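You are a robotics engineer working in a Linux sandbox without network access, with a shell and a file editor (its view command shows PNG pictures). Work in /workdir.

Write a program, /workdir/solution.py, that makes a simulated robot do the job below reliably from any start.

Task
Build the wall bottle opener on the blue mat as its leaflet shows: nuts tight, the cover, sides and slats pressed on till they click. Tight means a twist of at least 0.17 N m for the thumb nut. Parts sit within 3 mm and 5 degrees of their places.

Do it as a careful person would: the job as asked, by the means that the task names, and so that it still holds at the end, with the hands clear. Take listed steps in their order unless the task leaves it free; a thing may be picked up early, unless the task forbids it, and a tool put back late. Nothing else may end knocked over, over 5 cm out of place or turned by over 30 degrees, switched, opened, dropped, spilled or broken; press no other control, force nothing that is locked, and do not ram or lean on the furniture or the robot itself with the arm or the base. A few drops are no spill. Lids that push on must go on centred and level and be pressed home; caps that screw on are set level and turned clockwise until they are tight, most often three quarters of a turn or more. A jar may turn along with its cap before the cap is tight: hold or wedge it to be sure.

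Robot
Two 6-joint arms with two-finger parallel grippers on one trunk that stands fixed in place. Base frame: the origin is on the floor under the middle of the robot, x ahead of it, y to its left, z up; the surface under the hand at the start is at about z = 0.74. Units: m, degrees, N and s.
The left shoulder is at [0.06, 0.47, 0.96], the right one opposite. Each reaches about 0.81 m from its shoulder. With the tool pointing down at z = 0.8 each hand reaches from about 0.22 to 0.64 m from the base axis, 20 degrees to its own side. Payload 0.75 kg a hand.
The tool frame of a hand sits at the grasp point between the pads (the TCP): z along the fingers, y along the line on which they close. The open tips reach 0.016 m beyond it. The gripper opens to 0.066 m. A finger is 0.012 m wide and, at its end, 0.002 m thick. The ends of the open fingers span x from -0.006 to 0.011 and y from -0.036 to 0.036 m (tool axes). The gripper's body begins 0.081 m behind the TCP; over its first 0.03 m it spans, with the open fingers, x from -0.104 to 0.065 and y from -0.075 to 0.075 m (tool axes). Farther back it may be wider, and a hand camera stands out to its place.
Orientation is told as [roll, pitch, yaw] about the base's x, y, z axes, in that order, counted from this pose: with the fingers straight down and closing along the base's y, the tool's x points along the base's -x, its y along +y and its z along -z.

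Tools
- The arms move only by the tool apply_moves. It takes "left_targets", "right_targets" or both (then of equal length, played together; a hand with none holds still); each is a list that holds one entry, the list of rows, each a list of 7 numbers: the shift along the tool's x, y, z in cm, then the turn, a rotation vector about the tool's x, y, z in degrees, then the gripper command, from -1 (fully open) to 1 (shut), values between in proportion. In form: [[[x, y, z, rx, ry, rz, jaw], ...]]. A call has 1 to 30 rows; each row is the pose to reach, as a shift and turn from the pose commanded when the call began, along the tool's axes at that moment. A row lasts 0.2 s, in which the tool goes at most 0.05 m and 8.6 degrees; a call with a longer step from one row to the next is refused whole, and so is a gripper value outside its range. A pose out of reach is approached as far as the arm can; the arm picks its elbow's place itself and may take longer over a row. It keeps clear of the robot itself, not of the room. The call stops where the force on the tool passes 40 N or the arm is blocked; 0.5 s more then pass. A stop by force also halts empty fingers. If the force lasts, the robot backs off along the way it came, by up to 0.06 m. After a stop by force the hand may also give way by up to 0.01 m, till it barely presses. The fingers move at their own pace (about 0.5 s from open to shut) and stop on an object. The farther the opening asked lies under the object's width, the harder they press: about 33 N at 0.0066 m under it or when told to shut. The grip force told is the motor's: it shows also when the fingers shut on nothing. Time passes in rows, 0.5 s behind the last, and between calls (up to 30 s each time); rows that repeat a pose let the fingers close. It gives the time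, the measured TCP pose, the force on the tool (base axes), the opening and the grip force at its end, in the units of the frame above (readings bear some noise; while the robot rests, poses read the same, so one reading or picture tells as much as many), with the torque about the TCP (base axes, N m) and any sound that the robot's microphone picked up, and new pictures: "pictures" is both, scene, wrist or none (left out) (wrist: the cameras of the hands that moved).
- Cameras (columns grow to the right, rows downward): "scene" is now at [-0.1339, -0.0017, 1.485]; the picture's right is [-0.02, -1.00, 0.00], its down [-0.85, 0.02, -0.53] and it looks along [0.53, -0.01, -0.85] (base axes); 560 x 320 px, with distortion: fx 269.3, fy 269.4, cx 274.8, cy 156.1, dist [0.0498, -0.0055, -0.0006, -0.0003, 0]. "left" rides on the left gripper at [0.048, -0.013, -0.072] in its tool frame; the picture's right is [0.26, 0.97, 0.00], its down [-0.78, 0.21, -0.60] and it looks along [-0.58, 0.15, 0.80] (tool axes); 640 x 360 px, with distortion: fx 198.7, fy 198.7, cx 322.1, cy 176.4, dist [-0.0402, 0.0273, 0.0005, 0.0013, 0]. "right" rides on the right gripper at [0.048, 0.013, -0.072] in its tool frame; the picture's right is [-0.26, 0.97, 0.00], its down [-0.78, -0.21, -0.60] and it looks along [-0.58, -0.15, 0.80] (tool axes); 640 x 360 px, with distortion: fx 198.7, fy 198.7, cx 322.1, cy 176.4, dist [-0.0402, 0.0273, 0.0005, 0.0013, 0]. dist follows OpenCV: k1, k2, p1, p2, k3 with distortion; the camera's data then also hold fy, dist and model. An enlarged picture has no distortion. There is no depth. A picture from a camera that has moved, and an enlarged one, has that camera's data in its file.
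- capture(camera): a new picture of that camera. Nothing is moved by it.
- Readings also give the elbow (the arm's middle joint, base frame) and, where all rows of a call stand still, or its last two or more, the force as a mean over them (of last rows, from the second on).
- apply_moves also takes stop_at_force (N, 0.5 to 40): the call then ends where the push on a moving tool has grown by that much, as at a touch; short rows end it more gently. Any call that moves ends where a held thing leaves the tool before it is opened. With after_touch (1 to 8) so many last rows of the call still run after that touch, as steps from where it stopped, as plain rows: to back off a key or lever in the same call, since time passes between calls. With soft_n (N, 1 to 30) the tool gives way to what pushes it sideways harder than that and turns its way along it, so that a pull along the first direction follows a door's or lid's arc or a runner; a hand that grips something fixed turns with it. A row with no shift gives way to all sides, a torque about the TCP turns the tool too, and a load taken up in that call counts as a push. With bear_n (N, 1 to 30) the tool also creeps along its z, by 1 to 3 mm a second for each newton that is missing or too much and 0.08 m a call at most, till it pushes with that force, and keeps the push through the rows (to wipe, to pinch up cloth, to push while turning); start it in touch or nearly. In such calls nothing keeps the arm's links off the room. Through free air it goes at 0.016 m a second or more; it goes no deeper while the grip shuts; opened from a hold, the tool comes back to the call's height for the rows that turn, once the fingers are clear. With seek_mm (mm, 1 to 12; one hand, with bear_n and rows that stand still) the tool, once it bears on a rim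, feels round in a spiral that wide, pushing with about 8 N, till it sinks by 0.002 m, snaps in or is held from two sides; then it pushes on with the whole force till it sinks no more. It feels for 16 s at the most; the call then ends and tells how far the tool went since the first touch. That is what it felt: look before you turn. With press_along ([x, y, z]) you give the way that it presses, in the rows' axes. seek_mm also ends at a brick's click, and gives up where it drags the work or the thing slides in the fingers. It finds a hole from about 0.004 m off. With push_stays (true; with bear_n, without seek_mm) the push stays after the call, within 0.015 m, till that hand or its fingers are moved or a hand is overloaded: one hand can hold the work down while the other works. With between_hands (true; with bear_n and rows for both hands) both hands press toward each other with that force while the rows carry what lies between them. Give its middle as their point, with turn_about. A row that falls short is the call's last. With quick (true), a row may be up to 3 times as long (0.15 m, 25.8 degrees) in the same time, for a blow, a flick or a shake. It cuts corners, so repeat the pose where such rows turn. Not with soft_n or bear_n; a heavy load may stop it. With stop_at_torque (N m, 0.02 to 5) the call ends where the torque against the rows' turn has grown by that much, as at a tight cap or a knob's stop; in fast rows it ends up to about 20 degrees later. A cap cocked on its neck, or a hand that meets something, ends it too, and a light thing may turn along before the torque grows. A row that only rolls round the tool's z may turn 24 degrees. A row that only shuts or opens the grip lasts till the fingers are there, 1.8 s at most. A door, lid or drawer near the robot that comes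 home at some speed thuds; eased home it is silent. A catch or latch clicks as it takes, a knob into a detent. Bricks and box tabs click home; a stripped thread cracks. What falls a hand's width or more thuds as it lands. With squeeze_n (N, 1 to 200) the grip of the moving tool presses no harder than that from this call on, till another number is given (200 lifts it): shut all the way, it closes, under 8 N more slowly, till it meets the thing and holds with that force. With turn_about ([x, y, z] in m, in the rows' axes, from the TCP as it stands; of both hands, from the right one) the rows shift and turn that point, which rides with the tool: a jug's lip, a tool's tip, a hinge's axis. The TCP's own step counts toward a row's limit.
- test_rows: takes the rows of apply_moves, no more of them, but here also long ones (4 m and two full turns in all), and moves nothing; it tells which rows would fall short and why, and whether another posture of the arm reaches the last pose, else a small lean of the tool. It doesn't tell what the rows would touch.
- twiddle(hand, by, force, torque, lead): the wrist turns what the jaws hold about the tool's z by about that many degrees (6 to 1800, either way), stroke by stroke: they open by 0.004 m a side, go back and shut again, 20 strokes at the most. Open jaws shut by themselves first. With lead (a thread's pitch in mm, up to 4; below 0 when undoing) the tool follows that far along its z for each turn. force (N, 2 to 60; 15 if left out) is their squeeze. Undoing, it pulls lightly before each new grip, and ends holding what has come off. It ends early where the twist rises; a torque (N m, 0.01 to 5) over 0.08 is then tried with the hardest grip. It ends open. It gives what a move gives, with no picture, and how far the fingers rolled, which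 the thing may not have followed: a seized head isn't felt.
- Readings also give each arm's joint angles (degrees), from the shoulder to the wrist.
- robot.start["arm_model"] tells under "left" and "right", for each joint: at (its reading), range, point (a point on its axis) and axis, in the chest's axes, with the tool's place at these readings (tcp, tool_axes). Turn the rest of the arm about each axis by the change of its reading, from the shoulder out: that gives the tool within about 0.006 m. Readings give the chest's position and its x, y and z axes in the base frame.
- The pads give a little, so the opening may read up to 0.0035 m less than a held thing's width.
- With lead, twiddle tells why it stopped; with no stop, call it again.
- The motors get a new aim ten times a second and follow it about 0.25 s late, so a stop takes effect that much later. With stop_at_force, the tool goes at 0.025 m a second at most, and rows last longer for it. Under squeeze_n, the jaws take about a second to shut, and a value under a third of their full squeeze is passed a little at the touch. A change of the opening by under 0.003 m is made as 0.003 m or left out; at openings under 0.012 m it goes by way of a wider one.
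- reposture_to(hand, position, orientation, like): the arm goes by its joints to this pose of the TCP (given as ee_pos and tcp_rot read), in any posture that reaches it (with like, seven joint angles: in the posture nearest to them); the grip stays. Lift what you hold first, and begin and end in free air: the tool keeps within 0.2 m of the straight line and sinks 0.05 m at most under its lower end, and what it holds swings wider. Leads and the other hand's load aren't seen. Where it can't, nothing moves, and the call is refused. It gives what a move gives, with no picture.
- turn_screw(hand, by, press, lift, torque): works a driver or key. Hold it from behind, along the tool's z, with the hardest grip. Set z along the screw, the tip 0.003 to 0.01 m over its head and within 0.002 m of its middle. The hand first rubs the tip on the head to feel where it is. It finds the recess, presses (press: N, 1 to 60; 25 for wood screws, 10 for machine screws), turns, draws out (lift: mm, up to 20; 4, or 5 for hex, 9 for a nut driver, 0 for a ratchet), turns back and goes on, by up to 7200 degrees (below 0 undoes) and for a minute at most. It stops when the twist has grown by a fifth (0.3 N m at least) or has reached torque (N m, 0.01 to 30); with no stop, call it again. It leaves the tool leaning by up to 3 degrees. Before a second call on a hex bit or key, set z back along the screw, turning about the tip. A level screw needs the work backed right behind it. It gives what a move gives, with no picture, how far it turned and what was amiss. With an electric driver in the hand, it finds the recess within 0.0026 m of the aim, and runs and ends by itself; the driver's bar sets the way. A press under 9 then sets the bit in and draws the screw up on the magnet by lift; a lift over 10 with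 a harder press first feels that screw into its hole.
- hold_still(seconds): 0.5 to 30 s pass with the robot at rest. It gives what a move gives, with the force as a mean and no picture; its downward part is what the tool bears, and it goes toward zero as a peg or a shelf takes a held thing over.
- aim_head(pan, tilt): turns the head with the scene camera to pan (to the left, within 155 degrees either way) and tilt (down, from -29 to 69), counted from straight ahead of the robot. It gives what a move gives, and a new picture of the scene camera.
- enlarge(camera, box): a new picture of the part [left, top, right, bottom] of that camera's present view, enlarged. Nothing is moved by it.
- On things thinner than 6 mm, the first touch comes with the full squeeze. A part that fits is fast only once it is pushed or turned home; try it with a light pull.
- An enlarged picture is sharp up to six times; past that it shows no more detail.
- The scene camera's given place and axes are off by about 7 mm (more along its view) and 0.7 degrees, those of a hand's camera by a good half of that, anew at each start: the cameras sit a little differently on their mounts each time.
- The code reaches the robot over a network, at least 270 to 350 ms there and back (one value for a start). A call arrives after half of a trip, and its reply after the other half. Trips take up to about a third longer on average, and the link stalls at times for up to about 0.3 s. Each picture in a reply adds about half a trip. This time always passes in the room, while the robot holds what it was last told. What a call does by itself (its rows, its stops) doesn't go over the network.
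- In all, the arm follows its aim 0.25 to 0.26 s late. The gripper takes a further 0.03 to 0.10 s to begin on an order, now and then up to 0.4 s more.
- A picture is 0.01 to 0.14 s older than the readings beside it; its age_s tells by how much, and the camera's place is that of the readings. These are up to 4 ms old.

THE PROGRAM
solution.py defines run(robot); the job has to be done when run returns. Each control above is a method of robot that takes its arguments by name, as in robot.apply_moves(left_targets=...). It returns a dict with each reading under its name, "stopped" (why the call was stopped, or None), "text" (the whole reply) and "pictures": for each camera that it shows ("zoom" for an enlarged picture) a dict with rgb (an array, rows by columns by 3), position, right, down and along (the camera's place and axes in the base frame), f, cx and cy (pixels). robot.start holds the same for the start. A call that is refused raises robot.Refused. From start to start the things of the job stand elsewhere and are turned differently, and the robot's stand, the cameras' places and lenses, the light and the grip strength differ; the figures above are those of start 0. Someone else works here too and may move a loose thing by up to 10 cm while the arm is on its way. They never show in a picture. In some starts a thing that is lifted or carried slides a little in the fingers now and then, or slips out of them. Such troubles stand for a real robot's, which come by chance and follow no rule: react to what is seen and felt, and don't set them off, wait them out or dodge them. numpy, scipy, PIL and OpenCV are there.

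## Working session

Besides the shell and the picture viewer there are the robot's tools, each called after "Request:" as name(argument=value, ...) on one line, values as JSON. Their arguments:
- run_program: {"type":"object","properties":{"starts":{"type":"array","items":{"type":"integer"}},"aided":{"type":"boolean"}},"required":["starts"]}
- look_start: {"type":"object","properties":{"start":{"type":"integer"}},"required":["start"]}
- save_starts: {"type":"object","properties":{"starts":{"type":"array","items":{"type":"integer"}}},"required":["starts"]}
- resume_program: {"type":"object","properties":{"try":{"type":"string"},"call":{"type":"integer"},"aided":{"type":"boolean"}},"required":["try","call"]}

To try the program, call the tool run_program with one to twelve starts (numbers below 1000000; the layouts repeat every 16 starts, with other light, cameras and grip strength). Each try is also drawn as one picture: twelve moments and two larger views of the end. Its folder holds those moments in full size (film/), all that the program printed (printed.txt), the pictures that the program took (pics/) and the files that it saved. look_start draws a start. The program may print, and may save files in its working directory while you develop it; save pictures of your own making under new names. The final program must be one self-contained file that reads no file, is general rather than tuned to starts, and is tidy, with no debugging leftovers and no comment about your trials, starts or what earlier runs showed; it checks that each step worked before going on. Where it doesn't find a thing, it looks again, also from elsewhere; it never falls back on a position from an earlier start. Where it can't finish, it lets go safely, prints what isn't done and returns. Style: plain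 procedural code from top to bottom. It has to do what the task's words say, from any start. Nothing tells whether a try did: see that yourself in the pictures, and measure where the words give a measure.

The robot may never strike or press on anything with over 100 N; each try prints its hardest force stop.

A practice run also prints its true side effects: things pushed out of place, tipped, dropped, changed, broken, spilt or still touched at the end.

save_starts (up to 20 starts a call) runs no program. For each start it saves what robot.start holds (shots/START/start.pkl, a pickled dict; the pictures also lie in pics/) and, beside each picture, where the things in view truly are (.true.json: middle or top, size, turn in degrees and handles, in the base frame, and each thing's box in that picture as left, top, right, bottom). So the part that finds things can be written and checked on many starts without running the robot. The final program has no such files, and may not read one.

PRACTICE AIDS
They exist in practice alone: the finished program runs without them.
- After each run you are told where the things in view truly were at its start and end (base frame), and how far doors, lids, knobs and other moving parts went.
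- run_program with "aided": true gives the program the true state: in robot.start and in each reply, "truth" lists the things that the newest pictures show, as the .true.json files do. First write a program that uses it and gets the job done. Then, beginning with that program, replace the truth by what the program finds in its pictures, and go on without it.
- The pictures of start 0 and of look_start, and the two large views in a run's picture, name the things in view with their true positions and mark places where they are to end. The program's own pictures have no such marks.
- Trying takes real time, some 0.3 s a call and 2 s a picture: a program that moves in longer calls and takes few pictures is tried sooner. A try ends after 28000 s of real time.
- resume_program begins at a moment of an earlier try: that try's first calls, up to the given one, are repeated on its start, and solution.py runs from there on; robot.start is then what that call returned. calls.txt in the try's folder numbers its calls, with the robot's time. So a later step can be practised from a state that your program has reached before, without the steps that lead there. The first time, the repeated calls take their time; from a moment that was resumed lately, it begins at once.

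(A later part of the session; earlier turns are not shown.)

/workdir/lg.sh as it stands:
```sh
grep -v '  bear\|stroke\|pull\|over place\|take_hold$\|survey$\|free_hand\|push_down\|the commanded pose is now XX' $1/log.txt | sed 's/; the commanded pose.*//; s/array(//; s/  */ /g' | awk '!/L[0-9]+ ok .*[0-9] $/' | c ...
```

Request:
run_program(starts=[112,113,114,115,116,119,120,121,123,125], aided=true)

```text
start 112: the program ran to its end; ended at 1496 s after 776 calls; force stops 0; side effects: none; picture: runs/042_start112/film.png
truly, at the start (base frame, m): back board middle [0.535, 0.04, 0.766], turned -90.0 degrees; pale plinth middle [0.32, 0.185, 0.757], turned -90.0 degrees; cast opener middle [0.394, 0.183, 0.762], turned -89.0 degrees; crate bottom middle [0.413, 0.04, 0.771], turned -90.0 degrees; magnet slug middle [0.259, 0.128, 0.75], turned -24.0 degrees; thumb nut middle [0.632, 0.212, 0.75], turned -102.0 degrees; crate side middle [0.313, 0.04, 0.777], turned -90.0 degrees; crate slat middle [0.358, -0.044, 0.757], turned -86.0 degrees; thumb nut middle [0.525, 0.255, 0.75], turned -102.0 degrees; crate side middle [0.363, 0.04, 0.777], turned -90.0 degrees; crate slat middle [0.36, -0.14, 0.757], turned -90.0 degrees; magnet cover middle [0.601, -0.193, 0.753], turned 38.0 degrees; end panel middle [0.505, 0.304, 0.874], turned 0.0 degrees; end panel middle [0.505, 0.368, 0.874], turned 0.0 degrees; long divider middle [0.335, 0.407, 0.786], turned -90.0 degrees; short divider middle [0.505, 0.433, 0.781], turned 0.0 degrees
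truly, at the end (base frame, m): back board middle [0.537, 0.041, 0.766], turned -90.0 degrees; pale plinth middle [0.537, 0.131, 0.767], turned 90.0 degrees; cast opener middle [0.537, 0.131, 0.782], turned -90.0 degrees; crate bottom middle [0.536, -0.106, 0.778], turned 180.0 degrees; thumb nut middle [0.537, 0.176, 0.787], turned -180.0 degrees; crate side middle [0.58, -0.067, 0.783], turned -90.0 degrees; crate slat middle [0.537, -0.096, 0.809], turned -90.0 degrees; thumb nut middle [0.537, 0.086, 0.787], turned 126.0 degrees; crate side middle [0.494, -0.067, 0.783], turned -91.0 degrees; crate slat middle [0.537, -0.038, 0.809], turned -90.0 degrees; magnet cover middle [0.537, 0.025, 0.775], turned 83.0 degrees; long divider middle [0.335, 0.407, 0.786], turned -90.0 degrees; end panel middle [0.505, 0.368, 0.874], turned 0.0 degrees; end panel middle [0.505, 0.304, 0.874], turned 0.0 degrees; short divider middle [0.505, 0.433, 0.781], turned 0.0 degrees; short divider middle [0.505, 0.493, 0.781], turned 0.0 degrees
0 plinth True 105s; 1 opener True 68s; 2 nut True 721s; 3 nut True 555s; 4 slug True 72s; 5 cover True 74s; 6 bottom True 80s; 7 side True 266s; 8 side True 150s; 9 slat True 75s; 10 slat True 68s; cpu 138 rss 201

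start 113: the program ran to its end; ended at 3375 s after 1929 calls; force stops 1, the hardest at 40 N; side effects: none; picture: runs/042_start113/film.png
truly, at the start (base frame, m): back board middle [0.535, 0.14, 0.766], turned -90.0 degrees; pale plinth middle [0.32, 0.285, 0.757], turned -90.0 degrees; cast opener middle [0.391, 0.263, 0.762], turned -87.0 degrees; crate bottom middle [0.413, 0.14, 0.771], turned -90.0 degrees; magnet slug middle [0.406, -0.085, 0.75], turned -113.0 degrees; thumb nut middle [0.491, 0.343, 0.75], turned 98.0 degrees; crate side middle [0.313, 0.14, 0.777], turned -90.0 degrees; crate slat middle [0.358, 0.018, 0.757], turned -90.0 degrees; thumb nut middle [0.56, 0.352, 0.75], turned 90.0 degrees; crate side middle [0.363, 0.14, 0.777], turned -90.0 degrees; crate slat middle [0.363, -0.035, 0.757], turned -90.0 degrees; magnet cover middle [0.538, -0.087, 0.753], turned -105.0 degrees; end panel middle [0.505, 0.404, 0.874], turned 0.0 degrees; end panel middle [0.505, 0.468, 0.874], turned 0.0 degrees; long divider middle [0.335, 0.507, 0.786], turned -90.0 degrees; short divider middle [0.505, 0.533, 0.781], turned 0.0 degrees
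truly, at the end (base frame, m): back board middle [0.577, 0.127, 0.766], turned -73.0 degrees; pale plinth middle [0.551, 0.213, 0.767], turned 107.0 degrees; cast opener middle [0.551, 0.212, 0.782], turned -73.0 degrees; crate bottom middle [0.621, -0.013, 0.778], turned -163.0 degrees; thumb nut middle [0.564, 0.17, 0.787], turned -43.0 degrees; crate side middle [0.568, 0.011, 0.783], turned -72.0 degrees; crate slat middle [0.617, -0.003, 0.814], turned -71.0 degrees; thumb nut middle [0.537, 0.256, 0.787], turned 72.0 degrees; crate side middle [0.65, 0.036, 0.783], turned -73.0 degrees; crate slat middle [0.617, -0.002, 0.824], turned -70.0 degrees; magnet cover middle [0.582, 0.111, 0.775], turned 42.0 degrees; long divider middle [0.335, 0.507, 0.786], turned -90.0 degrees; end panel middle [0.505, 0.404, 0.874], turned 0.0 degrees; end panel middle [0.505, 0.468, 0.874], turned 0.0 degrees; short divider middle [0.505, 0.533, 0.781], turned 0.0 degrees; short divider middle [0.505, 0.593, 0.781], turned 0.0 degrees
0 plinth True 97s; 1 opener True 70s; 2 nut True 465s; 3 nut True 479s; 4 slug True 65s; 5 cover True 122s; 6 bottom True 112s; 7 side True 156s; 8 side True 85s; 9 slat False 3801s; cpu 329 rss 192

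start 114: the program ran to its end; ended at 1632 s after 833 calls; force stops 0; side effects: none; picture: runs/042_start114/film.png
truly, at the start (base frame, m): back board middle [0.585, 0.04, 0.766], turned -90.0 degrees; pale plinth middle [0.37, 0.185, 0.757], turned -90.0 degrees; cast opener middle [0.467, 0.163, 0.762], turned -55.0 degrees; crate bottom middle [0.463, 0.04, 0.771], turned -90.0 degrees; magnet slug middle [0.613, -0.174, 0.75], turned 7.0 degrees; thumb nut middle [0.501, 0.043, 0.75], turned 69.0 degrees; crate side middle [0.363, 0.04, 0.777], turned -90.0 degrees; crate slat middle [0.412, -0.079, 0.757], turned -97.0 degrees; thumb nut middle [0.508, 0.255, 0.75], turned -148.0 degrees; crate side middle [0.413, 0.04, 0.777], turned -90.0 degrees; crate slat middle [0.412, -0.135, 0.757], turned -90.0 degrees; magnet cover middle [0.673, -0.207, 0.753], turned -135.0 degrees; end panel middle [0.555, 0.304, 0.874], turned 0.0 degrees; long divider middle [0.385, 0.407, 0.786], turned -90.0 degrees; end panel middle [0.555, 0.368, 0.874], turned 0.0 degrees; short divider middle [0.555, 0.433, 0.781], turned 0.0 degrees
truly, at the end (base frame, m): back board middle [0.59, 0.041, 0.766], turned -92.0 degrees; pale plinth middle [0.594, 0.131, 0.767], turned -92.0 degrees; cast opener middle [0.594, 0.131, 0.782], turned -92.0 degrees; crate bottom middle [0.584, -0.106, 0.778], turned 178.0 degrees; thumb nut middle [0.592, 0.086, 0.787], turned -3.0 degrees; crate side middle [0.628, -0.069, 0.783], turned -92.0 degrees; crate slat middle [0.587, -0.038, 0.809], turned -93.0 degrees; thumb nut middle [0.595, 0.176, 0.787], turned 122.0 degrees; crate side middle [0.543, -0.066, 0.783], turned -92.0 degrees; crate slat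 middle [0.584, -0.096, 0.809], turned -92.0 degrees; magnet cover middle [0.589, 0.025, 0.775], turned -4.0 degrees; long divider middle [0.385, 0.407, 0.786], turned -90.0 degrees; end panel middle [0.555, 0.368, 0.874], turned 0.0 degrees; end panel middle [0.555, 0.304, 0.874], turned 0.0 degrees; short divider middle [0.555, 0.433, 0.781], turned 0.0 degrees; handle bar middle [0.345, 0.698, 0.761], turned -90.0 degrees
0 plinth True 90s; 1 opener True 69s; 2 nut True 791s; 3 nut True 610s; 4 slug True 126s; 5 cover True 233s; 6 bottom True 86s; 7 side True 194s; 8 side True 80s; 9 slat True 59s; 10 slat True 98s; cpu 226 rss 206

start 115: the program ran to its end; ended at 1348 s after 709 calls; force stops 0; side effects: none; picture: runs/042_start115/film.png
truly, at the start (base frame, m): back board middle [0.535, 0.04, 0.766], turned -90.0 degrees; pale plinth middle [0.32, 0.185, 0.757], turned -90.0 degrees; cast opener middle [0.394, 0.166, 0.762], turned -85.0 degrees; crate bottom middle [0.413, 0.04, 0.771], turned -90.0 degrees; magnet slug middle [0.34, -0.203, 0.75], turned -97.0 degrees; thumb nut middle [0.479, 0.263, 0.75], turned -179.0 degrees; crate side middle [0.313, 0.04, 0.777], turned -90.0 degrees; crate slat middle [0.363, -0.057, 0.757], turned -93.0 degrees; thumb nut middle [0.59, 0.263, 0.75], turned -146.0 degrees; crate side middle [0.363, 0.04, 0.777], turned -90.0 degrees; crate slat middle [0.362, -0.138, 0.757], turned -90.0 degrees; magnet cover middle [0.482, -0.2, 0.753], turned 166.0 degrees; end panel middle [0.505, 0.305, 0.874], turned 0.0 degrees; end panel middle [0.505, 0.368, 0.874], turned 0.0 degrees; long divider middle [0.335, 0.408, 0.786], turned -90.0 degrees; short divider middle [0.505, 0.433, 0.781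], turned 0.0 degrees
truly, at the end (base frame, m): back board middle [0.536, 0.041, 0.766], turned -90.0 degrees; pale plinth middle [0.536, 0.132, 0.767], turned -90.0 degrees; cast opener middle [0.537, 0.131, 0.782], turned -90.0 degrees; crate bottom middle [0.535, -0.106, 0.778], turned 180.0 degrees; thumb nut middle [0.536, 0.086, 0.787], turned 12.0 degrees; crate side middle [0.492, -0.067, 0.783], turned -90.0 degrees; crate slat middle [0.535, -0.096, 0.809], turned -91.0 degrees; thumb nut middle [0.537, 0.176, 0.787], turned 146.0 degrees; crate side middle [0.578, -0.067, 0.783], turned -90.0 degrees; crate slat middle [0.535, -0.038, 0.809], turned -91.0 degrees; magnet cover middle [0.536, 0.025, 0.775], turned -128.0 degrees; long divider middle [0.335, 0.408, 0.786], turned -90.0 degrees; end panel middle [0.505, 0.368, 0.874], turned 0.0 degrees; end panel middle [0.505, 0.305, 0.874], turned 0.0 degrees; short divider middle [0.505, 0.433, 0.781], turned 0.0 degrees; short divider middle [0.505, 0.493, 0.781], turned 0.0 degrees
0 plinth True 210s; 1 opener True 68s; 2 nut True 530s; 3 nut True 539s; 4 slug True 82s; 5 cover True 76s; 6 bottom True 90s; 7 side True 186s; 8 side True 115s; 9 slat True 74s; 10 slat True 78s; cpu 114 rss 194

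start 116: the program ran to its end; ended at 975 s after 441 calls; force stops 0; side effects: none; picture: runs/042_start116/film.png
truly, at the start (base frame, m): back board middle [0.571, -0.033, 0.766], turned -93.0 degrees; pale plinth middle [0.37, 0.135, 0.757], turned -90.0 degrees; cast opener middle [0.453, 0.135, 0.762], turned -90.0 degrees; crate bottom middle [0.463, -0.01, 0.771], turned -90.0 degrees; magnet slug middle [0.423, -0.243, 0.75], turned -46.0 degrees; thumb nut middle [0.52, 0.181, 0.75], turned 158.0 degrees; crate side middle [0.363, -0.01, 0.777], turned -90.0 degrees; crate slat middle [0.413, -0.102, 0.757], turned -84.0 degrees; thumb nut middle [0.661, 0.188, 0.75], turned -49.0 degrees; crate side middle [0.413, -0.01, 0.777], turned -90.0 degrees; crate slat middle [0.412, -0.185, 0.757], turned -90.0 degrees; magnet cover middle [0.561, -0.251, 0.753], turned -58.0 degrees; end panel middle [0.555, 0.254, 0.874], turned 0.0 degrees; long divider middle [0.385, 0.357, 0.786], turned -90.0 degrees; end panel middle [0.555, 0.318, 0.874], turned 0.0 degrees; short divider middle [0.555, 0.383, 0.781], turned 0.0 degrees
truly, at the end (base frame, m): back board middle [0.567, -0.011, 0.766], turned -90.0 degrees; pale plinth middle [0.568, 0.078, 0.767], turned 90.0 degrees; cast opener middle [0.568, 0.078, 0.782], turned -90.0 degrees; crate bottom middle [0.463, -0.01, 0.771], turned -90.0 degrees; magnet slug middle [0.423, -0.243, 0.75], turned -46.0 degrees; thumb nut middle [0.568, 0.124, 0.787], turned 76.0 degrees; crate side middle [0.363, -0.01, 0.777], turned -90.0 degrees; crate slat middle [0.413, -0.102, 0.757], turned -84.0 degrees; thumb nut middle [0.689, 0.081, 0.75], turned -87.0 degrees; crate side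 middle [0.413, -0.01, 0.777], turned -90.0 degrees; crate slat middle [0.412, -0.185, 0.757], turned -90.0 degrees; magnet cover middle [0.561, -0.251, 0.753], turned -58.0 degrees; long divider middle [0.385, 0.357, 0.786], turned -90.0 degrees; handle bar middle [0.345, 0.648, 0.761], turned -90.0 degrees; end panel middle [0.555, 0.318, 0.874], turned 0.0 degrees; top rail middle [0.4, 0.648, 0.757], turned -90.0 degrees
0 plinth True 300s; 1 opener True 150s; 2 nut True 647s; 3 nut False 268s; cpu 173 rss 590

start 119: the program ran to its end; ended at 2014 s after 1041 calls; force stops 0; side effects: none; picture: runs/042_start119/film.png
truly, at the start (base frame, m): back board middle [0.585, 0.09, 0.766], turned -90.0 degrees; pale plinth middle [0.37, 0.235, 0.757], turned -90.0 degrees; cast opener middle [0.453, 0.235, 0.762], turned -90.0 degrees; crate bottom middle [0.463, 0.09, 0.771], turned -90.0 degrees; magnet slug middle [0.544, -0.113, 0.75], turned -148.0 degrees; thumb nut middle [0.423, 0.325, 0.75], turned 100.0 degrees; crate side middle [0.363, 0.09, 0.777], turned -90.0 degrees; crate slat middle [0.412, -0.003, 0.757], turned -89.0 degrees; thumb nut middle [0.514, 0.292, 0.75], turned 165.0 degrees; crate side middle [0.413, 0.09, 0.777], turned -90.0 degrees; crate slat middle [0.411, -0.089, 0.757], turned -91.0 degrees; magnet cover middle [0.617, -0.148, 0.753], turned -79.0 degrees; end panel middle [0.555, 0.355, 0.874], turned 0.0 degrees; end panel middle [0.555, 0.418, 0.874], turned 0.0 degrees; long divider middle [0.385, 0.458, 0.786], turned -90.0 degrees; short divider middle [0.555, 0.483, 0.781], turned 0.0 degrees
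truly, at the end (base frame, m): back board middle [0.584, 0.092, 0.766], turned -91.0 degrees; pale plinth middle [0.586, 0.181, 0.767], turned 89.0 degrees; cast opener middle [0.586, 0.181, 0.782], turned -91.0 degrees; thumb nut middle [0.585, 0.137, 0.787], turned -51.0 degrees; crate side middle [0.626, -0.017, 0.783], turned -90.0 degrees; crate slat middle [0.583, -0.045, 0.809], turned -91.0 degrees; thumb nut middle [0.586, 0.227, 0.787], turned 129.0 degrees; crate side middle [0.54, -0.016, 0.783], turned -91.0 degrees; crate slat middle [0.583, 0.013, 0.809], turned -91.0 degrees; magnet cover middle [0.584, 0.076, 0.775], turned -47.0 degrees; long divider middle [0.385, 0.458, 0.786], turned -90.0 degrees; end panel middle [0.555, 0.418, 0.874], turned 0.0 degrees; end panel middle [0.555, 0.355, 0.874], turned 0.0 degrees; short divider middle [0.555, 0.483, 0.781], turned 0.0 degrees; short divider middle [0.555, 0.543, 0.781], turned 0.0 degrees
0 plinth True 95s; 1 opener True 63s; 2 nut True 955s; 3 nut True 635s; 4 slug True 309s; 5 cover True 164s; 6 bottom True 63s; 7 side True 327s; 8 side True 132s; 9 slat True 78s; 10 slat True 107s; cpu 246 rss 189

start 120: the program ran to its end; ended at 1796 s after 906 calls; force stops 0; side effects: none; picture: runs/042_start120/film.png
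truly, at the start (base frame, m): back board middle [0.535, 0.14, 0.766], turned -90.0 degrees; pale plinth middle [0.32, 0.285, 0.757], turned -90.0 degrees; cast opener middle [0.388, 0.266, 0.762], turned -85.0 degrees; crate bottom middle [0.413, 0.14, 0.771], turned -90.0 degrees; magnet slug middle [0.51, -0.077, 0.75], turned -80.0 degrees; thumb nut middle [0.265, 0.128, 0.75], turned -154.0 degrees; crate side middle [0.313, 0.14, 0.777], turned -90.0 degrees; crate slat middle [0.363, 0.023, 0.757], turned -85.0 degrees; thumb nut middle [0.575, 0.356, 0.75], turned 55.0 degrees; crate side middle [0.363, 0.14, 0.777], turned -90.0 degrees; crate slat middle [0.359, -0.044, 0.757], turned -88.0 degrees; magnet cover middle [0.574, -0.09, 0.753], turned 66.0 degrees; end panel middle [0.505, 0.404, 0.874], turned 0.0 degrees; end panel middle [0.505, 0.468, 0.874], turned 0.0 degrees; long divider middle [0.335, 0.507, 0.786], turned -90.0 degrees; short divider middle [0.505, 0.533, 0.781], turned 0.0 degrees
truly, at the end (base frame, m): back board middle [0.534, 0.141, 0.766], turned -91.0 degrees; pale plinth middle [0.536, 0.232, 0.767], turned 88.0 degrees; cast opener middle [0.537, 0.232, 0.782], turned -92.0 degrees; crate bottom middle [0.532, -0.006, 0.778], turned -1.0 degrees; thumb nut middle [0.538, 0.276, 0.787], turned -144.0 degrees; crate side middle [0.489, 0.034, 0.783], turned 89.0 degrees; crate slat middle [0.531, 0.004, 0.809], turned -92.0 degrees; thumb nut middle [0.535, 0.186, 0.787], turned -148.0 degrees; crate side middle [0.575, 0.032, 0.783], turned -91.0 degrees; crate slat middle [0.533, 0.062, 0.809], turned -92.0 degrees; magnet cover middle [0.534, 0.125, 0.775], turned 62.0 degrees; long divider middle [0.335, 0.507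, 0.786], turned -90.0 degrees; end panel middle [0.505, 0.404, 0.874], turned 0.0 degrees; end panel middle [0.505, 0.468, 0.874], turned 0.0 degrees; short divider middle [0.505, 0.533, 0.781], turned 0.0 degrees; short divider middle [0.505, 0.593, 0.781], turned 0.0 degrees
0 plinth True 109s; 1 opener True 88s; 2 nut True 1041s; 3 nut True 449s; 4 slug True 142s; 5 cover True 186s; 6 bottom True 86s; 7 side True 291s; 8 side True 101s; 9 slat True 86s; 10 slat True 78s; cpu 243 rss 192

start 121: the program ran to its end; ended at 1661 s after 908 calls; force stops 0; side effects: none; picture: runs/042_start121/film.png
truly, at the start (base frame, m): back board middle [0.585, 0.09, 0.766], turned -90.0 degrees; pale plinth middle [0.37, 0.235, 0.757], turned -90.0 degrees; cast opener middle [0.446, 0.218, 0.762], turned -87.0 degrees; crate bottom middle [0.463, 0.09, 0.771], turned -90.0 degrees; magnet slug middle [0.497, -0.157, 0.75], turned 18.0 degrees; thumb nut middle [0.544, 0.294, 0.75], turned -139.0 degrees; crate side middle [0.363, 0.09, 0.777], turned -90.0 degrees; crate slat middle [0.41, 0.001, 0.757], turned -81.0 degrees; thumb nut middle [0.69, 0.277, 0.75], turned -130.0 degrees; crate side middle [0.413, 0.09, 0.777], turned -90.0 degrees; crate slat middle [0.411, -0.08, 0.757], turned -85.0 degrees; magnet cover middle [0.682, -0.134, 0.753], turned -115.0 degrees; end panel middle [0.555, 0.355, 0.874], turned 0.0 degrees; end panel middle [0.555, 0.418, 0.874], turned 0.0 degrees; long divider middle [0.385, 0.458, 0.786], turned -90.0 degrees; short divider middle [0.555, 0.483, 0.781], turned 0.0 degrees
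truly, at the end (base frame, m): back board middle [0.584, 0.088, 0.766], turned -90.0 degrees; pale plinth middle [0.585, 0.178, 0.767], turned 90.0 degrees; cast opener middle [0.584, 0.179, 0.782], turned -90.0 degrees; thumb nut middle [0.584, 0.133, 0.787], turned 91.0 degrees; crate side middle [0.54, -0.02, 0.783], turned -90.0 degrees; crate slat middle [0.583, -0.049, 0.809], turned -90.0 degrees; thumb nut middle [0.584, 0.223, 0.787], turned -152.0 degrees; crate side middle [0.626, -0.02, 0.783], turned -90.0 degrees; crate slat middle [0.583, 0.009, 0.809], turned -90.0 degrees; magnet cover middle [0.584, 0.072, 0.775], turned -148.0 degrees; long divider middle [0.385, 0.458, 0.786], turned -90.0 degrees; end panel middle [0.555, 0.418, 0.874], turned 0.0 degrees; end panel middle [0.555, 0.355, 0.874], turned 0.0 degrees; short divider middle [0.555, 0.483, 0.781], turned 0.0 degrees; short divider middle [0.555, 0.543, 0.781], turned 0.0 degrees; handle bar middle [0.345, 0.748, 0.761], turned -90.0 degrees
0 plinth True 200s; 1 opener True 68s; 2 nut True 447s; 3 nut True 543s; 4 slug True 116s; 5 cover True 282s; 6 bottom True 95s; 7 side True 364s; 8 side True 82s; 9 slat True 66s; 10 slat True 93s; cpu 126 rss 188

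start 123: the program ran to its end; ended at 1781 s after 885 calls; force stops 0; side effects: none; picture: runs/042_start123/film.png
truly, at the start (base frame, m): back board middle [0.535, 0.14, 0.766], turned -90.0 degrees; pale plinth middle [0.32, 0.285, 0.757], turned -90.0 degrees; cast opener middle [0.384, 0.267, 0.762], turned -91.0 degrees; crate bottom middle [0.413, 0.14, 0.771], turned -90.0 degrees; magnet slug middle [0.591, -0.093, 0.75], turned -132.0 degrees; thumb nut middle [0.647, 0.33, 0.75], turned -170.0 degrees; crate side middle [0.313, 0.14, 0.777], turned -90.0 degrees; crate slat middle [0.363, 0.055, 0.757], turned -92.0 degrees; thumb nut middle [0.545, 0.362, 0.75], turned 158.0 degrees; crate side middle [0.363, 0.14, 0.777], turned -90.0 degrees; crate slat middle [0.367, -0.033, 0.757], turned -90.0 degrees; magnet cover middle [0.535, -0.1, 0.753], turned -133.0 degrees; end panel middle [0.505, 0.404, 0.874], turned 0.0 degrees; end panel middle [0.505, 0.468, 0.874], turned 0.0 degrees; long divider middle [0.335, 0.507, 0.786], turned -90.0 degrees; short divider middle [0.505, 0.533, 0.781], turned 0.0 degrees
truly, at the end (base frame, m): back board middle [0.533, 0.142, 0.766], turned -91.0 degrees; pale plinth middle [0.535, 0.232, 0.767], turned 89.0 degrees; cast opener middle [0.535, 0.231, 0.782], turned -91.0 degrees; thumb nut middle [0.535, 0.277, 0.787], turned 162.0 degrees; crate side middle [0.489, 0.034, 0.783], turned 90.0 degrees; crate slat middle [0.531, 0.005, 0.809], turned -91.0 degrees; thumb nut middle [0.534, 0.187, 0.787], turned 25.0 degrees; crate side middle [0.575, 0.033, 0.783], turned -90.0 degrees; crate slat middle [0.532, 0.063, 0.809], turned -91.0 degrees; magnet cover middle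 [0.533, 0.126, 0.775], turned -41.0 degrees; long divider middle [0.335, 0.507, 0.786], turned -90.0 degrees; end panel middle [0.505, 0.404, 0.874], turned 0.0 degrees; end panel middle [0.505, 0.468, 0.874], turned 0.0 degrees; short divider middle [0.505, 0.533, 0.781], turned 0.0 degrees; short divider middle [0.505, 0.593, 0.781], turned 0.0 degrees
0 plinth True 95s; 1 opener True 64s; 2 nut True 1164s; 3 nut True 557s; 4 slug True 121s; 5 cover True 142s; 6 bottom True 106s; 7 side True 108s; 8 side True 105s; 9 slat True 89s; 10 slat True 74s; cpu 322 rss 194

start 125: the program ran to its end; ended at 1382 s after 747 calls; force stops 0; side effects: none; picture: runs/042_start125/film.png
truly, at the start (base frame, m): back board middle [0.535, 0.04, 0.766], turned -90.0 degrees; pale plinth middle [0.32, 0.185, 0.757], turned -90.0 degrees; cast opener middle [0.399, 0.166, 0.762], turned -89.0 degrees; crate bottom middle [0.413, 0.04, 0.771], turned -90.0 degrees; magnet slug middle [0.363, -0.197, 0.75], turned 6.0 degrees; thumb nut middle [0.513, 0.255, 0.75], turned 122.0 degrees; crate side middle [0.313, 0.04, 0.777], turned -90.0 degrees; crate slat middle [0.361, -0.074, 0.757], turned -91.0 degrees; thumb nut middle [0.621, 0.256, 0.75], turned 96.0 degrees; crate side middle [0.363, 0.04, 0.777], turned -90.0 degrees; crate slat middle [0.363, -0.135, 0.757], turned -90.0 degrees; magnet cover middle [0.522, -0.182, 0.753], turned 179.0 degrees; end panel middle [0.505, 0.304, 0.874], turned 0.0 degrees; end panel middle [0.505, 0.368, 0.874], turned 0.0 degrees; long divider middle [0.335, 0.407, 0.786], turned -90.0 degrees; short divider middle [0.505, 0.433, 0.781], turned 0.0 degrees
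truly, at the end (base frame, m): back board middle [0.536, 0.041, 0.766], turned -90.0 degrees; pale plinth middle [0.537, 0.131, 0.767], turned 90.0 degrees; cast opener middle [0.536, 0.131, 0.782], turned -90.0 degrees; crate bottom middle [0.536, -0.106, 0.778], turned 180.0 degrees; thumb nut middle [0.536, 0.086, 0.787], turned -29.0 degrees; crate side middle [0.493, -0.067, 0.783], turned -91.0 degrees; crate slat middle [0.535, -0.096, 0.809], turned -90.0 degrees; thumb nut middle [0.536, 0.176, 0.787], turned 29.0 degrees; crate side middle [0.579, -0.067, 0.783], turned -90.0 degrees; crate slat middle [0.536, -0.038, 0.809], turned -90.0 degrees; magnet cover middle [0.536, 0.025, 0.775], turned -128.0 degrees; long divider middle [0.335, 0.407, 0.786], turned -90.0 degrees; end panel middle [0.505, 0.368, 0.874], turned 0.0 degrees; end panel middle [0.505, 0.304, 0.874], turned 0.0 degrees; short divider middle [0.505, 0.433, 0.781], turned 0.0 degrees; short divider middle [0.505, 0.493, 0.781], turned 0.0 degrees
0 plinth True 111s; 1 opener True 71s; 2 nut True 534s; 3 nut True 511s; 4 slug True 70s; 5 cover True 76s; 6 bottom True 137s; 7 side True 387s; 8 side True 92s; 9 slat True 68s; 10 slat True 70s; cpu 100 rss 204
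```

```bash
cd /workdir; for s in 112 113 114 115 116 119 120 121 123 125; do echo "$s inj: $(grep INJ runs/042_start$s/log.txt | awk '{print $4,$5}' | sed 's/DROP //' | tr '\n' ',') failed: $(grep -c FAILED runs/042_start$s/log.txt) snaps $(grep -c snap runs/042_start$s/log.txt)"; done; sh lg.sh runs/042_start113 | awk '/PLAN slat/{p=1} p' | head -90
```

```text
112 inj: nut,nut,nut,side, failed: 4 snaps 5
113 inj: slat,slat 14,slat,slat, failed: 17 snaps 3
114 inj: nut,cover,slat 0, failed: 4 snaps 5
115 inj: plinth,plinth, failed: 2 snaps 5
116 inj: plinth,opener,nut 4, failed: 9 snaps 0
119 inj: nut,nut 14,nut,nut, failed: 8 snaps 5
120 inj: nut,nut,cover, failed: 5 snaps 5
121 inj: nut,cover,cover,cover, failed: 4 snaps 5
123 inj: nut 2,nut,nut,nut, failed: 5 snaps 5
125 inj: bottom, failed: 1 snaps 5
#603 PLAN slat ('fit', 'right', 3.7, 30, [-0., 10., 3.]))
 #609 L77 ok x1 m0.79 brd 0.68/176 cam 1.5/0.1 slat 0.91/322 w0.89 true [ 123. -174. 15.] err [-0.1 -0.3 0.5] tilt 0/0
#617 INJECTED LIFT DROP slat
#617 FAILED slat
 #625 F1 scene ['slat'] FOUND slat 0.92 true [ 121. -173. 15.] err [ 0.7 -0.4 0.1] tilt 0/0
#625 PLAN slat ('fit', 'left', 3.3, 40, [-0., 10., 3.]))
 #628 L78 ok x1 m0.80 brd 0.74/212 cam 1.2/0.2 slat 0.90/320 w0.87 true [ 121. -173. 15.] err [ 0.4 -0.4 0. ] tilt 0/0
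#635 INJECTED DROP slat 14 15
#635 FAILED slat
 #644 F2 scene ['slat']
 #644 F3 scene ['slat']
 #646 F4 hand ['slat']
 #648 F5 hand ['slat']
 #650 F6 hand ['slat']
 #652 F7 hand ['slat'] FOUND slat 0.70 true [ 176. -169. 15.] err [-30.3 7.6 17.9] tilt 5/0
#652 PLAN slat ('fit', 'right', 3.1, 45, [-0., 20., 3.]))
 #656 L83 BAD x5 m0.73 brd 0.84/268 cam 2.2/0.3 slat 0.54/145 w0.30 true [ 176. -169. 15.] err [-39.8 9. 26. ] tilt 29/0
#656 take_hold FALSE
#656 FAILED slat
 #662 F8 scene ['slat']
 #662 F9 scene ['slat']
 #664 F10 hand ['slat']
 #666 F11 hand ['slat']
 #668 F12 hand ['slat']
 #670 F13 hand ['slat']
 #673 F14 hand ['slat']
 #675 F15 hand ['slat']
 #677 F16 hand ['slat']
 #680 F17 hand ['slat']
 #682 F18 hand ['slat'] FOUND slat 0.70 true [135. 0. 72.] err [ 19.7 95.7 -67.1] tilt 0/6
#682 PLAN slat ('fit', 'right', 2.4, 35, [ 0., 10., 3.]))
 #685 L93 ok x1 m0.71 brd 0.77/145 cam 2.0/0.2 slat 0.91/272 w0.86 true [ 176. -169. 15.] err [-0.2 -1.4 0.5] tilt 0/0
#691 INJECTED LIFT DROP slat
#691 FAILED slat
 #699 F19 scene ['slat'] FOUND slat 0.91 true [ 176. -169. 15.] err [0.1 0.1 0.2] tilt 0/0
 #699 F20 scene ['slat']
 #701 F21 hand ['slat']
 #703 F22 hand ['slat']
 #705 F23 hand ['slat']
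 #707 F24 hand ['slat']
 #710 F25 hand ['slat']
 #712 F26 hand ['slat']
 #714 F27 hand ['slat']
 #717 F28 hand ['slat']
 #719 F29 hand ['slat']
 #721 F30 hand ['slat']
 #723 F31 hand ['slat']
 #726 F32 hand ['slat']
 #728 L106 BAD x5 m0.29 brd 0.70/18 cam 0.8/0.1 
 #730 F33 hand ['slat']
#730 PLAN slat ('fit', 'right', 2.5, 40, [ 0., 10., 3.]))
 #733 L108 ok x1 m0.72 brd 0.81/193 cam 2.1/0.1 slat 0.91/252 w0.87 true [ 176. -169. 15.] err [-0.1 -1.5 1.3] tilt 0/0
#739 !! None stopped in row 7 (right hand): the held thing left the tool
#739 FAILED slat
 #748 F34 scene ['slat', 'slat'] FOUND slat 0.90 true [ 177. -170. 15.] err [ 0.1 -0. 0.4] tilt 0/0
 #748 F35 scene ['slat']
 #750 F36 hand ['slat']
 #752 F37 hand ['slat']
 #754 F38 hand ['slat']
 #756 F39 hand ['slat'] FOUND slat 0.71 true [ 177. -170. 15.] err [-17.9 12.5 11.6] tilt 4/0
#756 PLAN slat ('fit', 'right', 6.5, 40, [ 0., -0., 7.]))
 #760 L113 ok x5 m0.68 brd 0.80/270 cam 1.9/0.1 slat 0.78/243 w0.40 true [ 177. -170. 15.] err [-0.9 5.5 0.8] tilt 2/0
#760 take_hold FALSE
#760 PLAN slat ('fit', 'right', 2.5, 35, [-0., 20., 3.]))
 #763 L114 ok x1 m0.77 brd 0.68/129 cam 0.8/0.1 slat 0.87/318 w0.82 true [ 177. -170. 15.] err [-0.3 -1.2 0.7] tilt 0/0
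#763 take_hold FALSE
#763 PLAN slat ('fit', 'right', 2.1, 35, [-0., 10., 3.]))
 #766 L115 ok x1 m0.78 brd 0.72/150 cam 0.2/0.1 slat 0.89/304 w0.85 true [ 177. -170. 15.] err [-0.2 -1.2 0.7] tilt 0/0
#772 INJECTED LIFT DROP slat
#772 FAILED slat
 #780 F40 scene ['slat']
 #780 F41 scene ['slat']
 #782 F42 hand ['slat']
 #784 F43 hand ['slat']
 #786 F44 hand ['slat']
 #788 F45 hand ['slat'] FOUND slat 0.69 true [ 176. -169. 15.] err [-18.9 6.6 12.2] tilt 3/0
#788 PLAN slat ('fit', 'right', 6.3, 35, [ 0., 10., 7.]))
 #792 L120 ok x1 m0.73 brd 0.81/232 cam 0.8/0.1 slat 0.91/260 w0.87 true [ 176. -169. 15.] err [-0.4 -2.1 1.3] tilt 1/0
#792 take_hold FALSE
#792 PLAN slat ('fit', 'right', 2.3, 45, [ 0., 10., 3.]))
 #795 L121 ok x4 m0.71 brd 0.76/213 cam 0.1/0.1 slat 0.90/242 w0.86 true [ 176. -169. 15.] err [-0.2 -2.8 1.4] tilt 0/0
#802 L122 BAD x5 m0.49 brd 0.32/194 cam 1.6/0.1 slat 0.81/285 w0.77 true [139. 2. 97.] err [-0.3 -3. -0.3] tilt 0/0 at [-1.8 1. 29.1 0.2 0.3 -0.5]
#804 L123 BAD x5 m0.49 brd 0.33/195 cam 1.5/0.1 slat 0.81/286 w0.76 true [139. 2. 97.] err [-0.5 -2.9 -0. ] tilt 0/0 at [-1.5 0.9 29.4 0.2 0.3 -0.5]
#804 FAILED slat
 #804 put_down
 #807 L124 ok x5 m0.52 brd 0.75/159 cam 2.7/0.3 slat 0.54/283 w0.46 true [ 175. -170. 52.] err [ 0.6 -1.6 1.8] tilt 0/1
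 #813 L125 ok x1 m0.74 brd 0.74/198 cam 0.6/0.2 slat 0.87/297 w0.82 true [ 174. -167. 15.] err [-0.3 -2.2 1.1] tilt 0/0
 #820 F46 scene ['slat', 'slat'] FOUND slat 0.91 true [ 174. -167. 15.] err [0.2 0. 0.1] tilt 0/0
 #822 F47 hand ['slat']
 #824 F48 hand ['slat']
```

```bash
cd /workdir; sh lg.sh runs/042_start116 | head -120 | cut -c1-150
```

```text
#36 MISSING []
#36 PLAN plinth ('slide', 'left', 0.6, 25, [-135., -0., 33.]))
#36 slide_board
 #40 L7 ok x5 m0.72 brd 0.67/274 cam 0.9/0.1 board 0.67/274 w0.58 true [-0. 0. 24.] err [0. 0. 0.5] tilt 0/0
 #56 L8 ok x5 m0.69 brd 0.66/313 cam 0.3/0.1 board 0.66/313 w0.62 true [ 0. -0. 24.] err [-0. 0. 0.5] tilt 0/0
#56 PLAN plinth ('fit', 'left', 3.0, 25, [0., 0., 4.]))
 #59 L9 ok x1 m0.74 brd 0.77/255 cam 0.8/0.1 plinth 0.98/223 w0.94 true [-154. -189. 15.] err [ 0.8 -0.7 0.2] tilt 0/0
#65 INJECTED LIFT DROP plinth
#65 FAILED plinth
 #71 F1 scene ['plinth'] FOUND plinth 0.94 true [-152. -185. 15.] err [ 0.5 -1.2 -0.2] tilt 0/0
#71 PLAN plinth ('fit', 'left', 3.2, 20, [-9., -0., 4.]))
 #75 L10 ok x1 m0.78 brd 0.95/31 cam 1.1/0.2 plinth 0.96/278 w0.92 true [-152. -185. 15.] err [ 1.4 -1. 0.3] tilt 0/0
#86 L11 ok x1 m0.76 brd 0.65/260 cam 0.6/0.1 plinth 0.94/300 w0.89 true [-75. -46. 64.] err [-0.9 -1.1 0.9] tilt 4/4
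#87 lower_onto
 #90 L12 ok x1 m0.78 brd 0.77/241 cam 1.0/0.2 plinth 0.91/301 w0.89 true [-88. 2. 58.] err [-1.4 0.2 1.3] tilt 0/0 at [ 0.6 1.7 34.3 -0. 0.2 0.1]
#125 lower_onto FALSE
#130 L13 ok x1 m0.81 brd 0.76/158 cam 0.5/0.0 plinth 0.94/301 w0.89 true [-72. -45. 73.] err [-0.4 -1.5 1.2] tilt 1/1
#131 lower_onto
 #134 L14 ok x1 m0.79 brd 0.73/235 cam 0.8/0.1 plinth 0.94/301 w0.89 true [-88. 1. 55.] err [-0.1 -0.5 -0. ] tilt 0/0 at [ 1.9 0. 30. 0. -0.1 0.4]
 #141 L15 ok x1 m0.79 brd 0.73/291 cam 0.3/0.1 plinth 0.91/289 w0.81 true [-90. -0. 26.] err [ 0.4 -0.1 -0.1] tilt 1/1 at [ 0.3 -0.5 0.9 -0.3 0.5 0.1]
#146 L16 ok x1 m0.79 brd 0.76/460 cam 0.5/0.0 plinth 0.94/266 w0.91 true [-89. 1. 25.] err [-0.4 0.2 0.4] tilt 0/0
#146 PLAN opener ('fit', 'left', 3.2, 25, [8., 0., 2.]))
 #149 L17 ok x1 m0.75 brd 0.73/542 cam 1.0/0.2 opener 0.82/267 w0.67 true [-152. -106. 20.] err [-0.8 0.1 -0.1] tilt 0/0
#155 INJECTED LIFT DROP opener
#155 FAILED opener
 #162 F2 scene ['opener'] FOUND opener 0.88 true [-152. -107. 20.] err [-0.4 -1.1 0. ] tilt 0/0
#162 PLAN opener ('fit', 'left', 3.9, 25, [8., 0., 2.]))
 #166 L18 ok x1 m0.74 brd 0.71/481 cam 0.4/0.0 opener 0.79/273 w0.76 true [-152. -107. 20.] err [-3.1 0. -0.3] tilt 2/0
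#173 L19 ok x5 m0.70 brd 0.65/314 cam 0.9/0.2 opener 0.78/302 w0.61 true [-105. -46. 71.] err [-0.8 -1.1 0.6] tilt 1/1 at [-15.7 -47.2 31.1 0. 0.6 -0.
#174 lower_onto
 #177 L20 ok x1 m0.74 brd 0.80/214 cam 0.3/0.1 opener 0.76/301 w0.64 true [-88. 1. 63.] err [-0.5 -0.4 -0.1] tilt 0/0 at [ 1.5 0.1 22.4 -0.3 0.1 0.1]
 #195 L21 ok x1 m0.72 brd 0.61/306 cam 1.1/0.4 opener 0.77/284 w0.53 true [-91. -1. 43.] err [-0.7 -0.1 0.1] tilt 0/1 at [-1.8 -1.4 2.6 0.2 0.3 0.2]
#200 L22 ok x1 m0.72 brd 0.70/448 cam 0.6/0.1 opener 0.84/267 w0.66 true [-91. -1. 40.] err [0.4 0.2 0.3] tilt 0/0
#200 PLAN nut ('rest', 'left', 0.0, 36, [ 6., 1., 12.]))
 #204 L23 ok x1 m0.78 brd 0.00/0 cam 0.8/0.1 nut 0.77/268 w0.72 true [-201. 103. 8.] err [0.2 1. 0.5] tilt 0/0
#212 put_down
 #215 INJECTED DROP nut 4 45
#215 put_down FALSE
#215 FAILED nut
 #222 F3 scene ['nut'] FOUND nut 0.70 true [-94. 129. 8.] err [ 0.6 -6.4 0.5] tilt 0/180
#222 PLAN nut ('rest', 'left', 0.0, 45, [ 3., -1., 16.]))
 #226 L24 ok x5 m0.59 brd 0.00/0 cam 1.4/0.0 nut 0.77/319 w0.74 true [-94. 129. 8.] err [0.3 0.5 2.1] tilt 180/180
#226 take_hold FALSE
#226 PLAN nut ('fit', 'left', 2.7, 20, [ 0., -0., 12.]))
 #230 L25 ok x1 m0.72 brd 0.71/118 cam 0.3/0.2 nut 0.72/241 w0.69 true [-197. -39. 8.] err [-0. 1.1 -0. ] tilt 0/0
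#238 L26 ok x5 m0.59 brd 0.57/305 cam 1.5/0.6 nut 0.79/268 w0.74 true [-136. 0. 78.] err [0.5 0.7 1.3] tilt 0/0 at [ 0.1 1.2 33.8 -0. 0.2 0.3]
#239 lower_onto
 #242 L27 ok x5 m0.64 brd 0.68/229 cam 0.7/0.2 nut 0.81/268 w0.75 true [-137. -1. 63.] err [1.1 1.5 1.3] tilt 0/0 at [-0.4 1.3 18.8 -0. 0.3 -0.4]
 #247 L28 ok x5 m0.62 brd 0.50/196 cam 3.5/1.2 nut 0.78/267 w0.71 true [-135. -1. 52.] err [0. 0.6 1.7] tilt 4/5 at [ 0.6 0.4 8.3 2.4 -3.1 0.2]
#247 catch_thread
#260 L29 ok x5 m0.66 brd 0.81/253 cam 3.4/0.6 nut 0.67/238 w0.62 true [-135. -2. 51.] err [-0. 2.5 0.3] tilt 1/0
#260 screw_tight
 #264 L30 ok x5 m0.67 brd 0.74/156 cam 2.0/0.4 nut 0.74/228 w0.69 true [-135. -2. 51.] err [0.1 2.3 0.7] tilt 1/0
 #281 L31 ok x1 m0.72 brd 0.73/130 cam 1.1/0.4 nut 0.75/254 w0.73 true [-135. -2. 50.] err [-0.1 1.9 0.3] tilt 1/0
 #298 L32 ok x1 m0.73 brd 0.78/129 cam 0.2/0.1 nut 0.75/259 w0.73 true [-135. -0. 49.] err [-0.1 0.5 0.2] tilt 1/0
 #315 L33 ok x1 m0.74 brd 0.78/133 cam 0.1/0.1 nut 0.77/257 w0.74 true [-135. -0. 48.] err [0.3 0.6 0.1] tilt 1/0
 #332 L34 ok x1 m0.76 brd 0.78/136 cam 0.4/0.2 nut 0.77/252 w0.75 true [-135. 1. 47.] err [ 0.1 -1. 0.1] tilt 1/0
 #349 L35 ok x1 m0.73 brd 0.71/135 cam 0.7/0.2 nut 0.76/255 w0.72 true [-135. 1. 46.] err [-0.3 -1.3 0. ] tilt 1/0
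 #362 !! None stopped in row 12 (left hand): the torque grew by the amount asked
 #367 L36 ok x1 m0.75 brd 0.78/134 cam 0.2/0.1 nut 0.76/256 w0.72 true [-134. 0. 45.] err [-1.3 0. -0. ] tilt 0/0
 #375 !! None stopped in row 10 (left hand): the torque grew by the amount asked
 #380 L37 ok x1 m0.75 brd 0.81/137 cam 0.2/0.1 nut 0.76/252 w0.74 true [-135. 0. 45.] err [-0.2 -0.3 0.2] tilt 1/0
 #383 L38 ok x1 m0.77 brd 0.78/153 cam 0.2/0.1 nut 0.74/224 w0.68 true [-135. 0. 45.] err [-0.2 -0.2 0.1] tilt 0/0
#383 PLAN nut ('slide', 'left', 5.1, 20, [-100., -0., 28.]))
#383 slide_board
 #386 L39 ok x1 m0.78 brd 0.78/211 cam 2.2/0.7 board 0.78/211 w0.72 true [ 0. 0. 24.] err [0. 0. 0.5] tilt 0/0
 #406 L40 ok x1 m0.76 brd 0.72/207 cam 0.9/0.4 board 0.72/207 w0.65 true [ 0. 0. 24.] err [ 0. -0. 0.5] tilt 0/0
#406 PLAN nut None
#406 FAILED nut
 #411 F4 scene ['nut'] FOUND nut 0.55 true [-92. 122. 8.] err [ -0.2 -13.1 -0.3] tilt 180/180
#411 PLAN nut None
#411 FAILED nut
 #414 F5 scene ['nut'] FOUND nut 0.72 true [-92. 122. 8.] err [-1.4 1.1 -0.3] tilt 180/180
#414 PLAN nut None
#414 FAILED nut
 #417 F6 scene ['nut'] FOUND nut 0.70 true [-92. 122. 8.] err [-0.5 -8.3 0.3] tilt 0/180
#417 PLAN nut ('rest', 'left', 0.0, -41, [ 1., -2., 16.]))
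 #421 L41 ok x5 m0.67 brd 0.74/326 cam 1.9/0.4 nut 0.68/266 w0.63 true [-92. 122. 8.] err [-0.7 -1.2 -0.6] tilt 179/180
#421 take_hold FALSE
#421 PLAN nut None
#421 FAILED nut
 #426 F7 scene ['nut'] FOUND nut 0.69 true [-92. 122. 8.] err [-0.5 -8.5 0.4] tilt 0/180
#426 PLAN nut ('rest', 'left', 0.0, -42, [ 2., -2., 16.]))
 #430 L42 ok x5 m0.69 brd 0.77/269 cam 0.6/0.3 nut 0.69/295 w0.67 true [-92. 122. 8.] err [-0.5 -1.2 -0.3] tilt 179/180
#430 take_hold FALSE
#430 PLAN nut None
#430 FAILED nut
 #435 F8 scene ['nut'] FOUND nut 0.68 true [-92. 122. 8.] err [-0.6 -8.6 0.4] tilt 0/180
#435 PLAN nut ('rest', 'left', 0.0, -41, [ 1., -2., 16.]))
 #439 L43 ok x5 m0.71 brd 0.80/255 cam 0.6/0.2 nut 0.66/306 w0.63 true [-92. 122. 8.] err [-0.9 -1.3 -0.6] tilt 179/180
#439 take_hold FALSE
#439 PLAN nut None
#439 FAILED nut
```

```bash
cd /workdir; for d in runs/03[2-9]_* runs/04[012]_*; do [ -f $d/log.txt ] || continue; awk -v d=$d '/PLAN/{k=$3" "$4" "$6} /left the tool/{s=s" | "k} /take_hold$/{n++} END{print d, n, s}' $d/log.txt; done | sed "s/runs\///; s/[(',]//g" | awk '{t+=$2; if (NF>2) {print; a++; b+=$2}; c++} END{print c, a, t, b}'
```

```text
032_start39 2  | opener fit 1.2
038_start55 17  | nut fit 1.1
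038_start56 14  | nut fit 0.3 | nut fit 0.3 | nut fit 0.3 | nut fit 0.3
038_start63 14  | nut fit 2.5
040_start66 18  | plinth fit 4.0 | nut fit 2.6
040_start68 17  | plinth fit 2.5
040_start71 21  | nut fit 1.2 | nut fit 0.9
040_start94 13  | nut fit 0.3 | nut fit 2.0
041_start100 25  | nut rest 3.9
041_start101 17  | opener fit 1.0
041_start109 25  | nut fit 5.3 | nut fit 0.4
041_start96 17  | opener fit 1.0
042_start113 33  | slat fit 2.5
042_start119 32  | slug fit 4.1
042_start123 27  | nut rest 0.7
62 15 914 292
```

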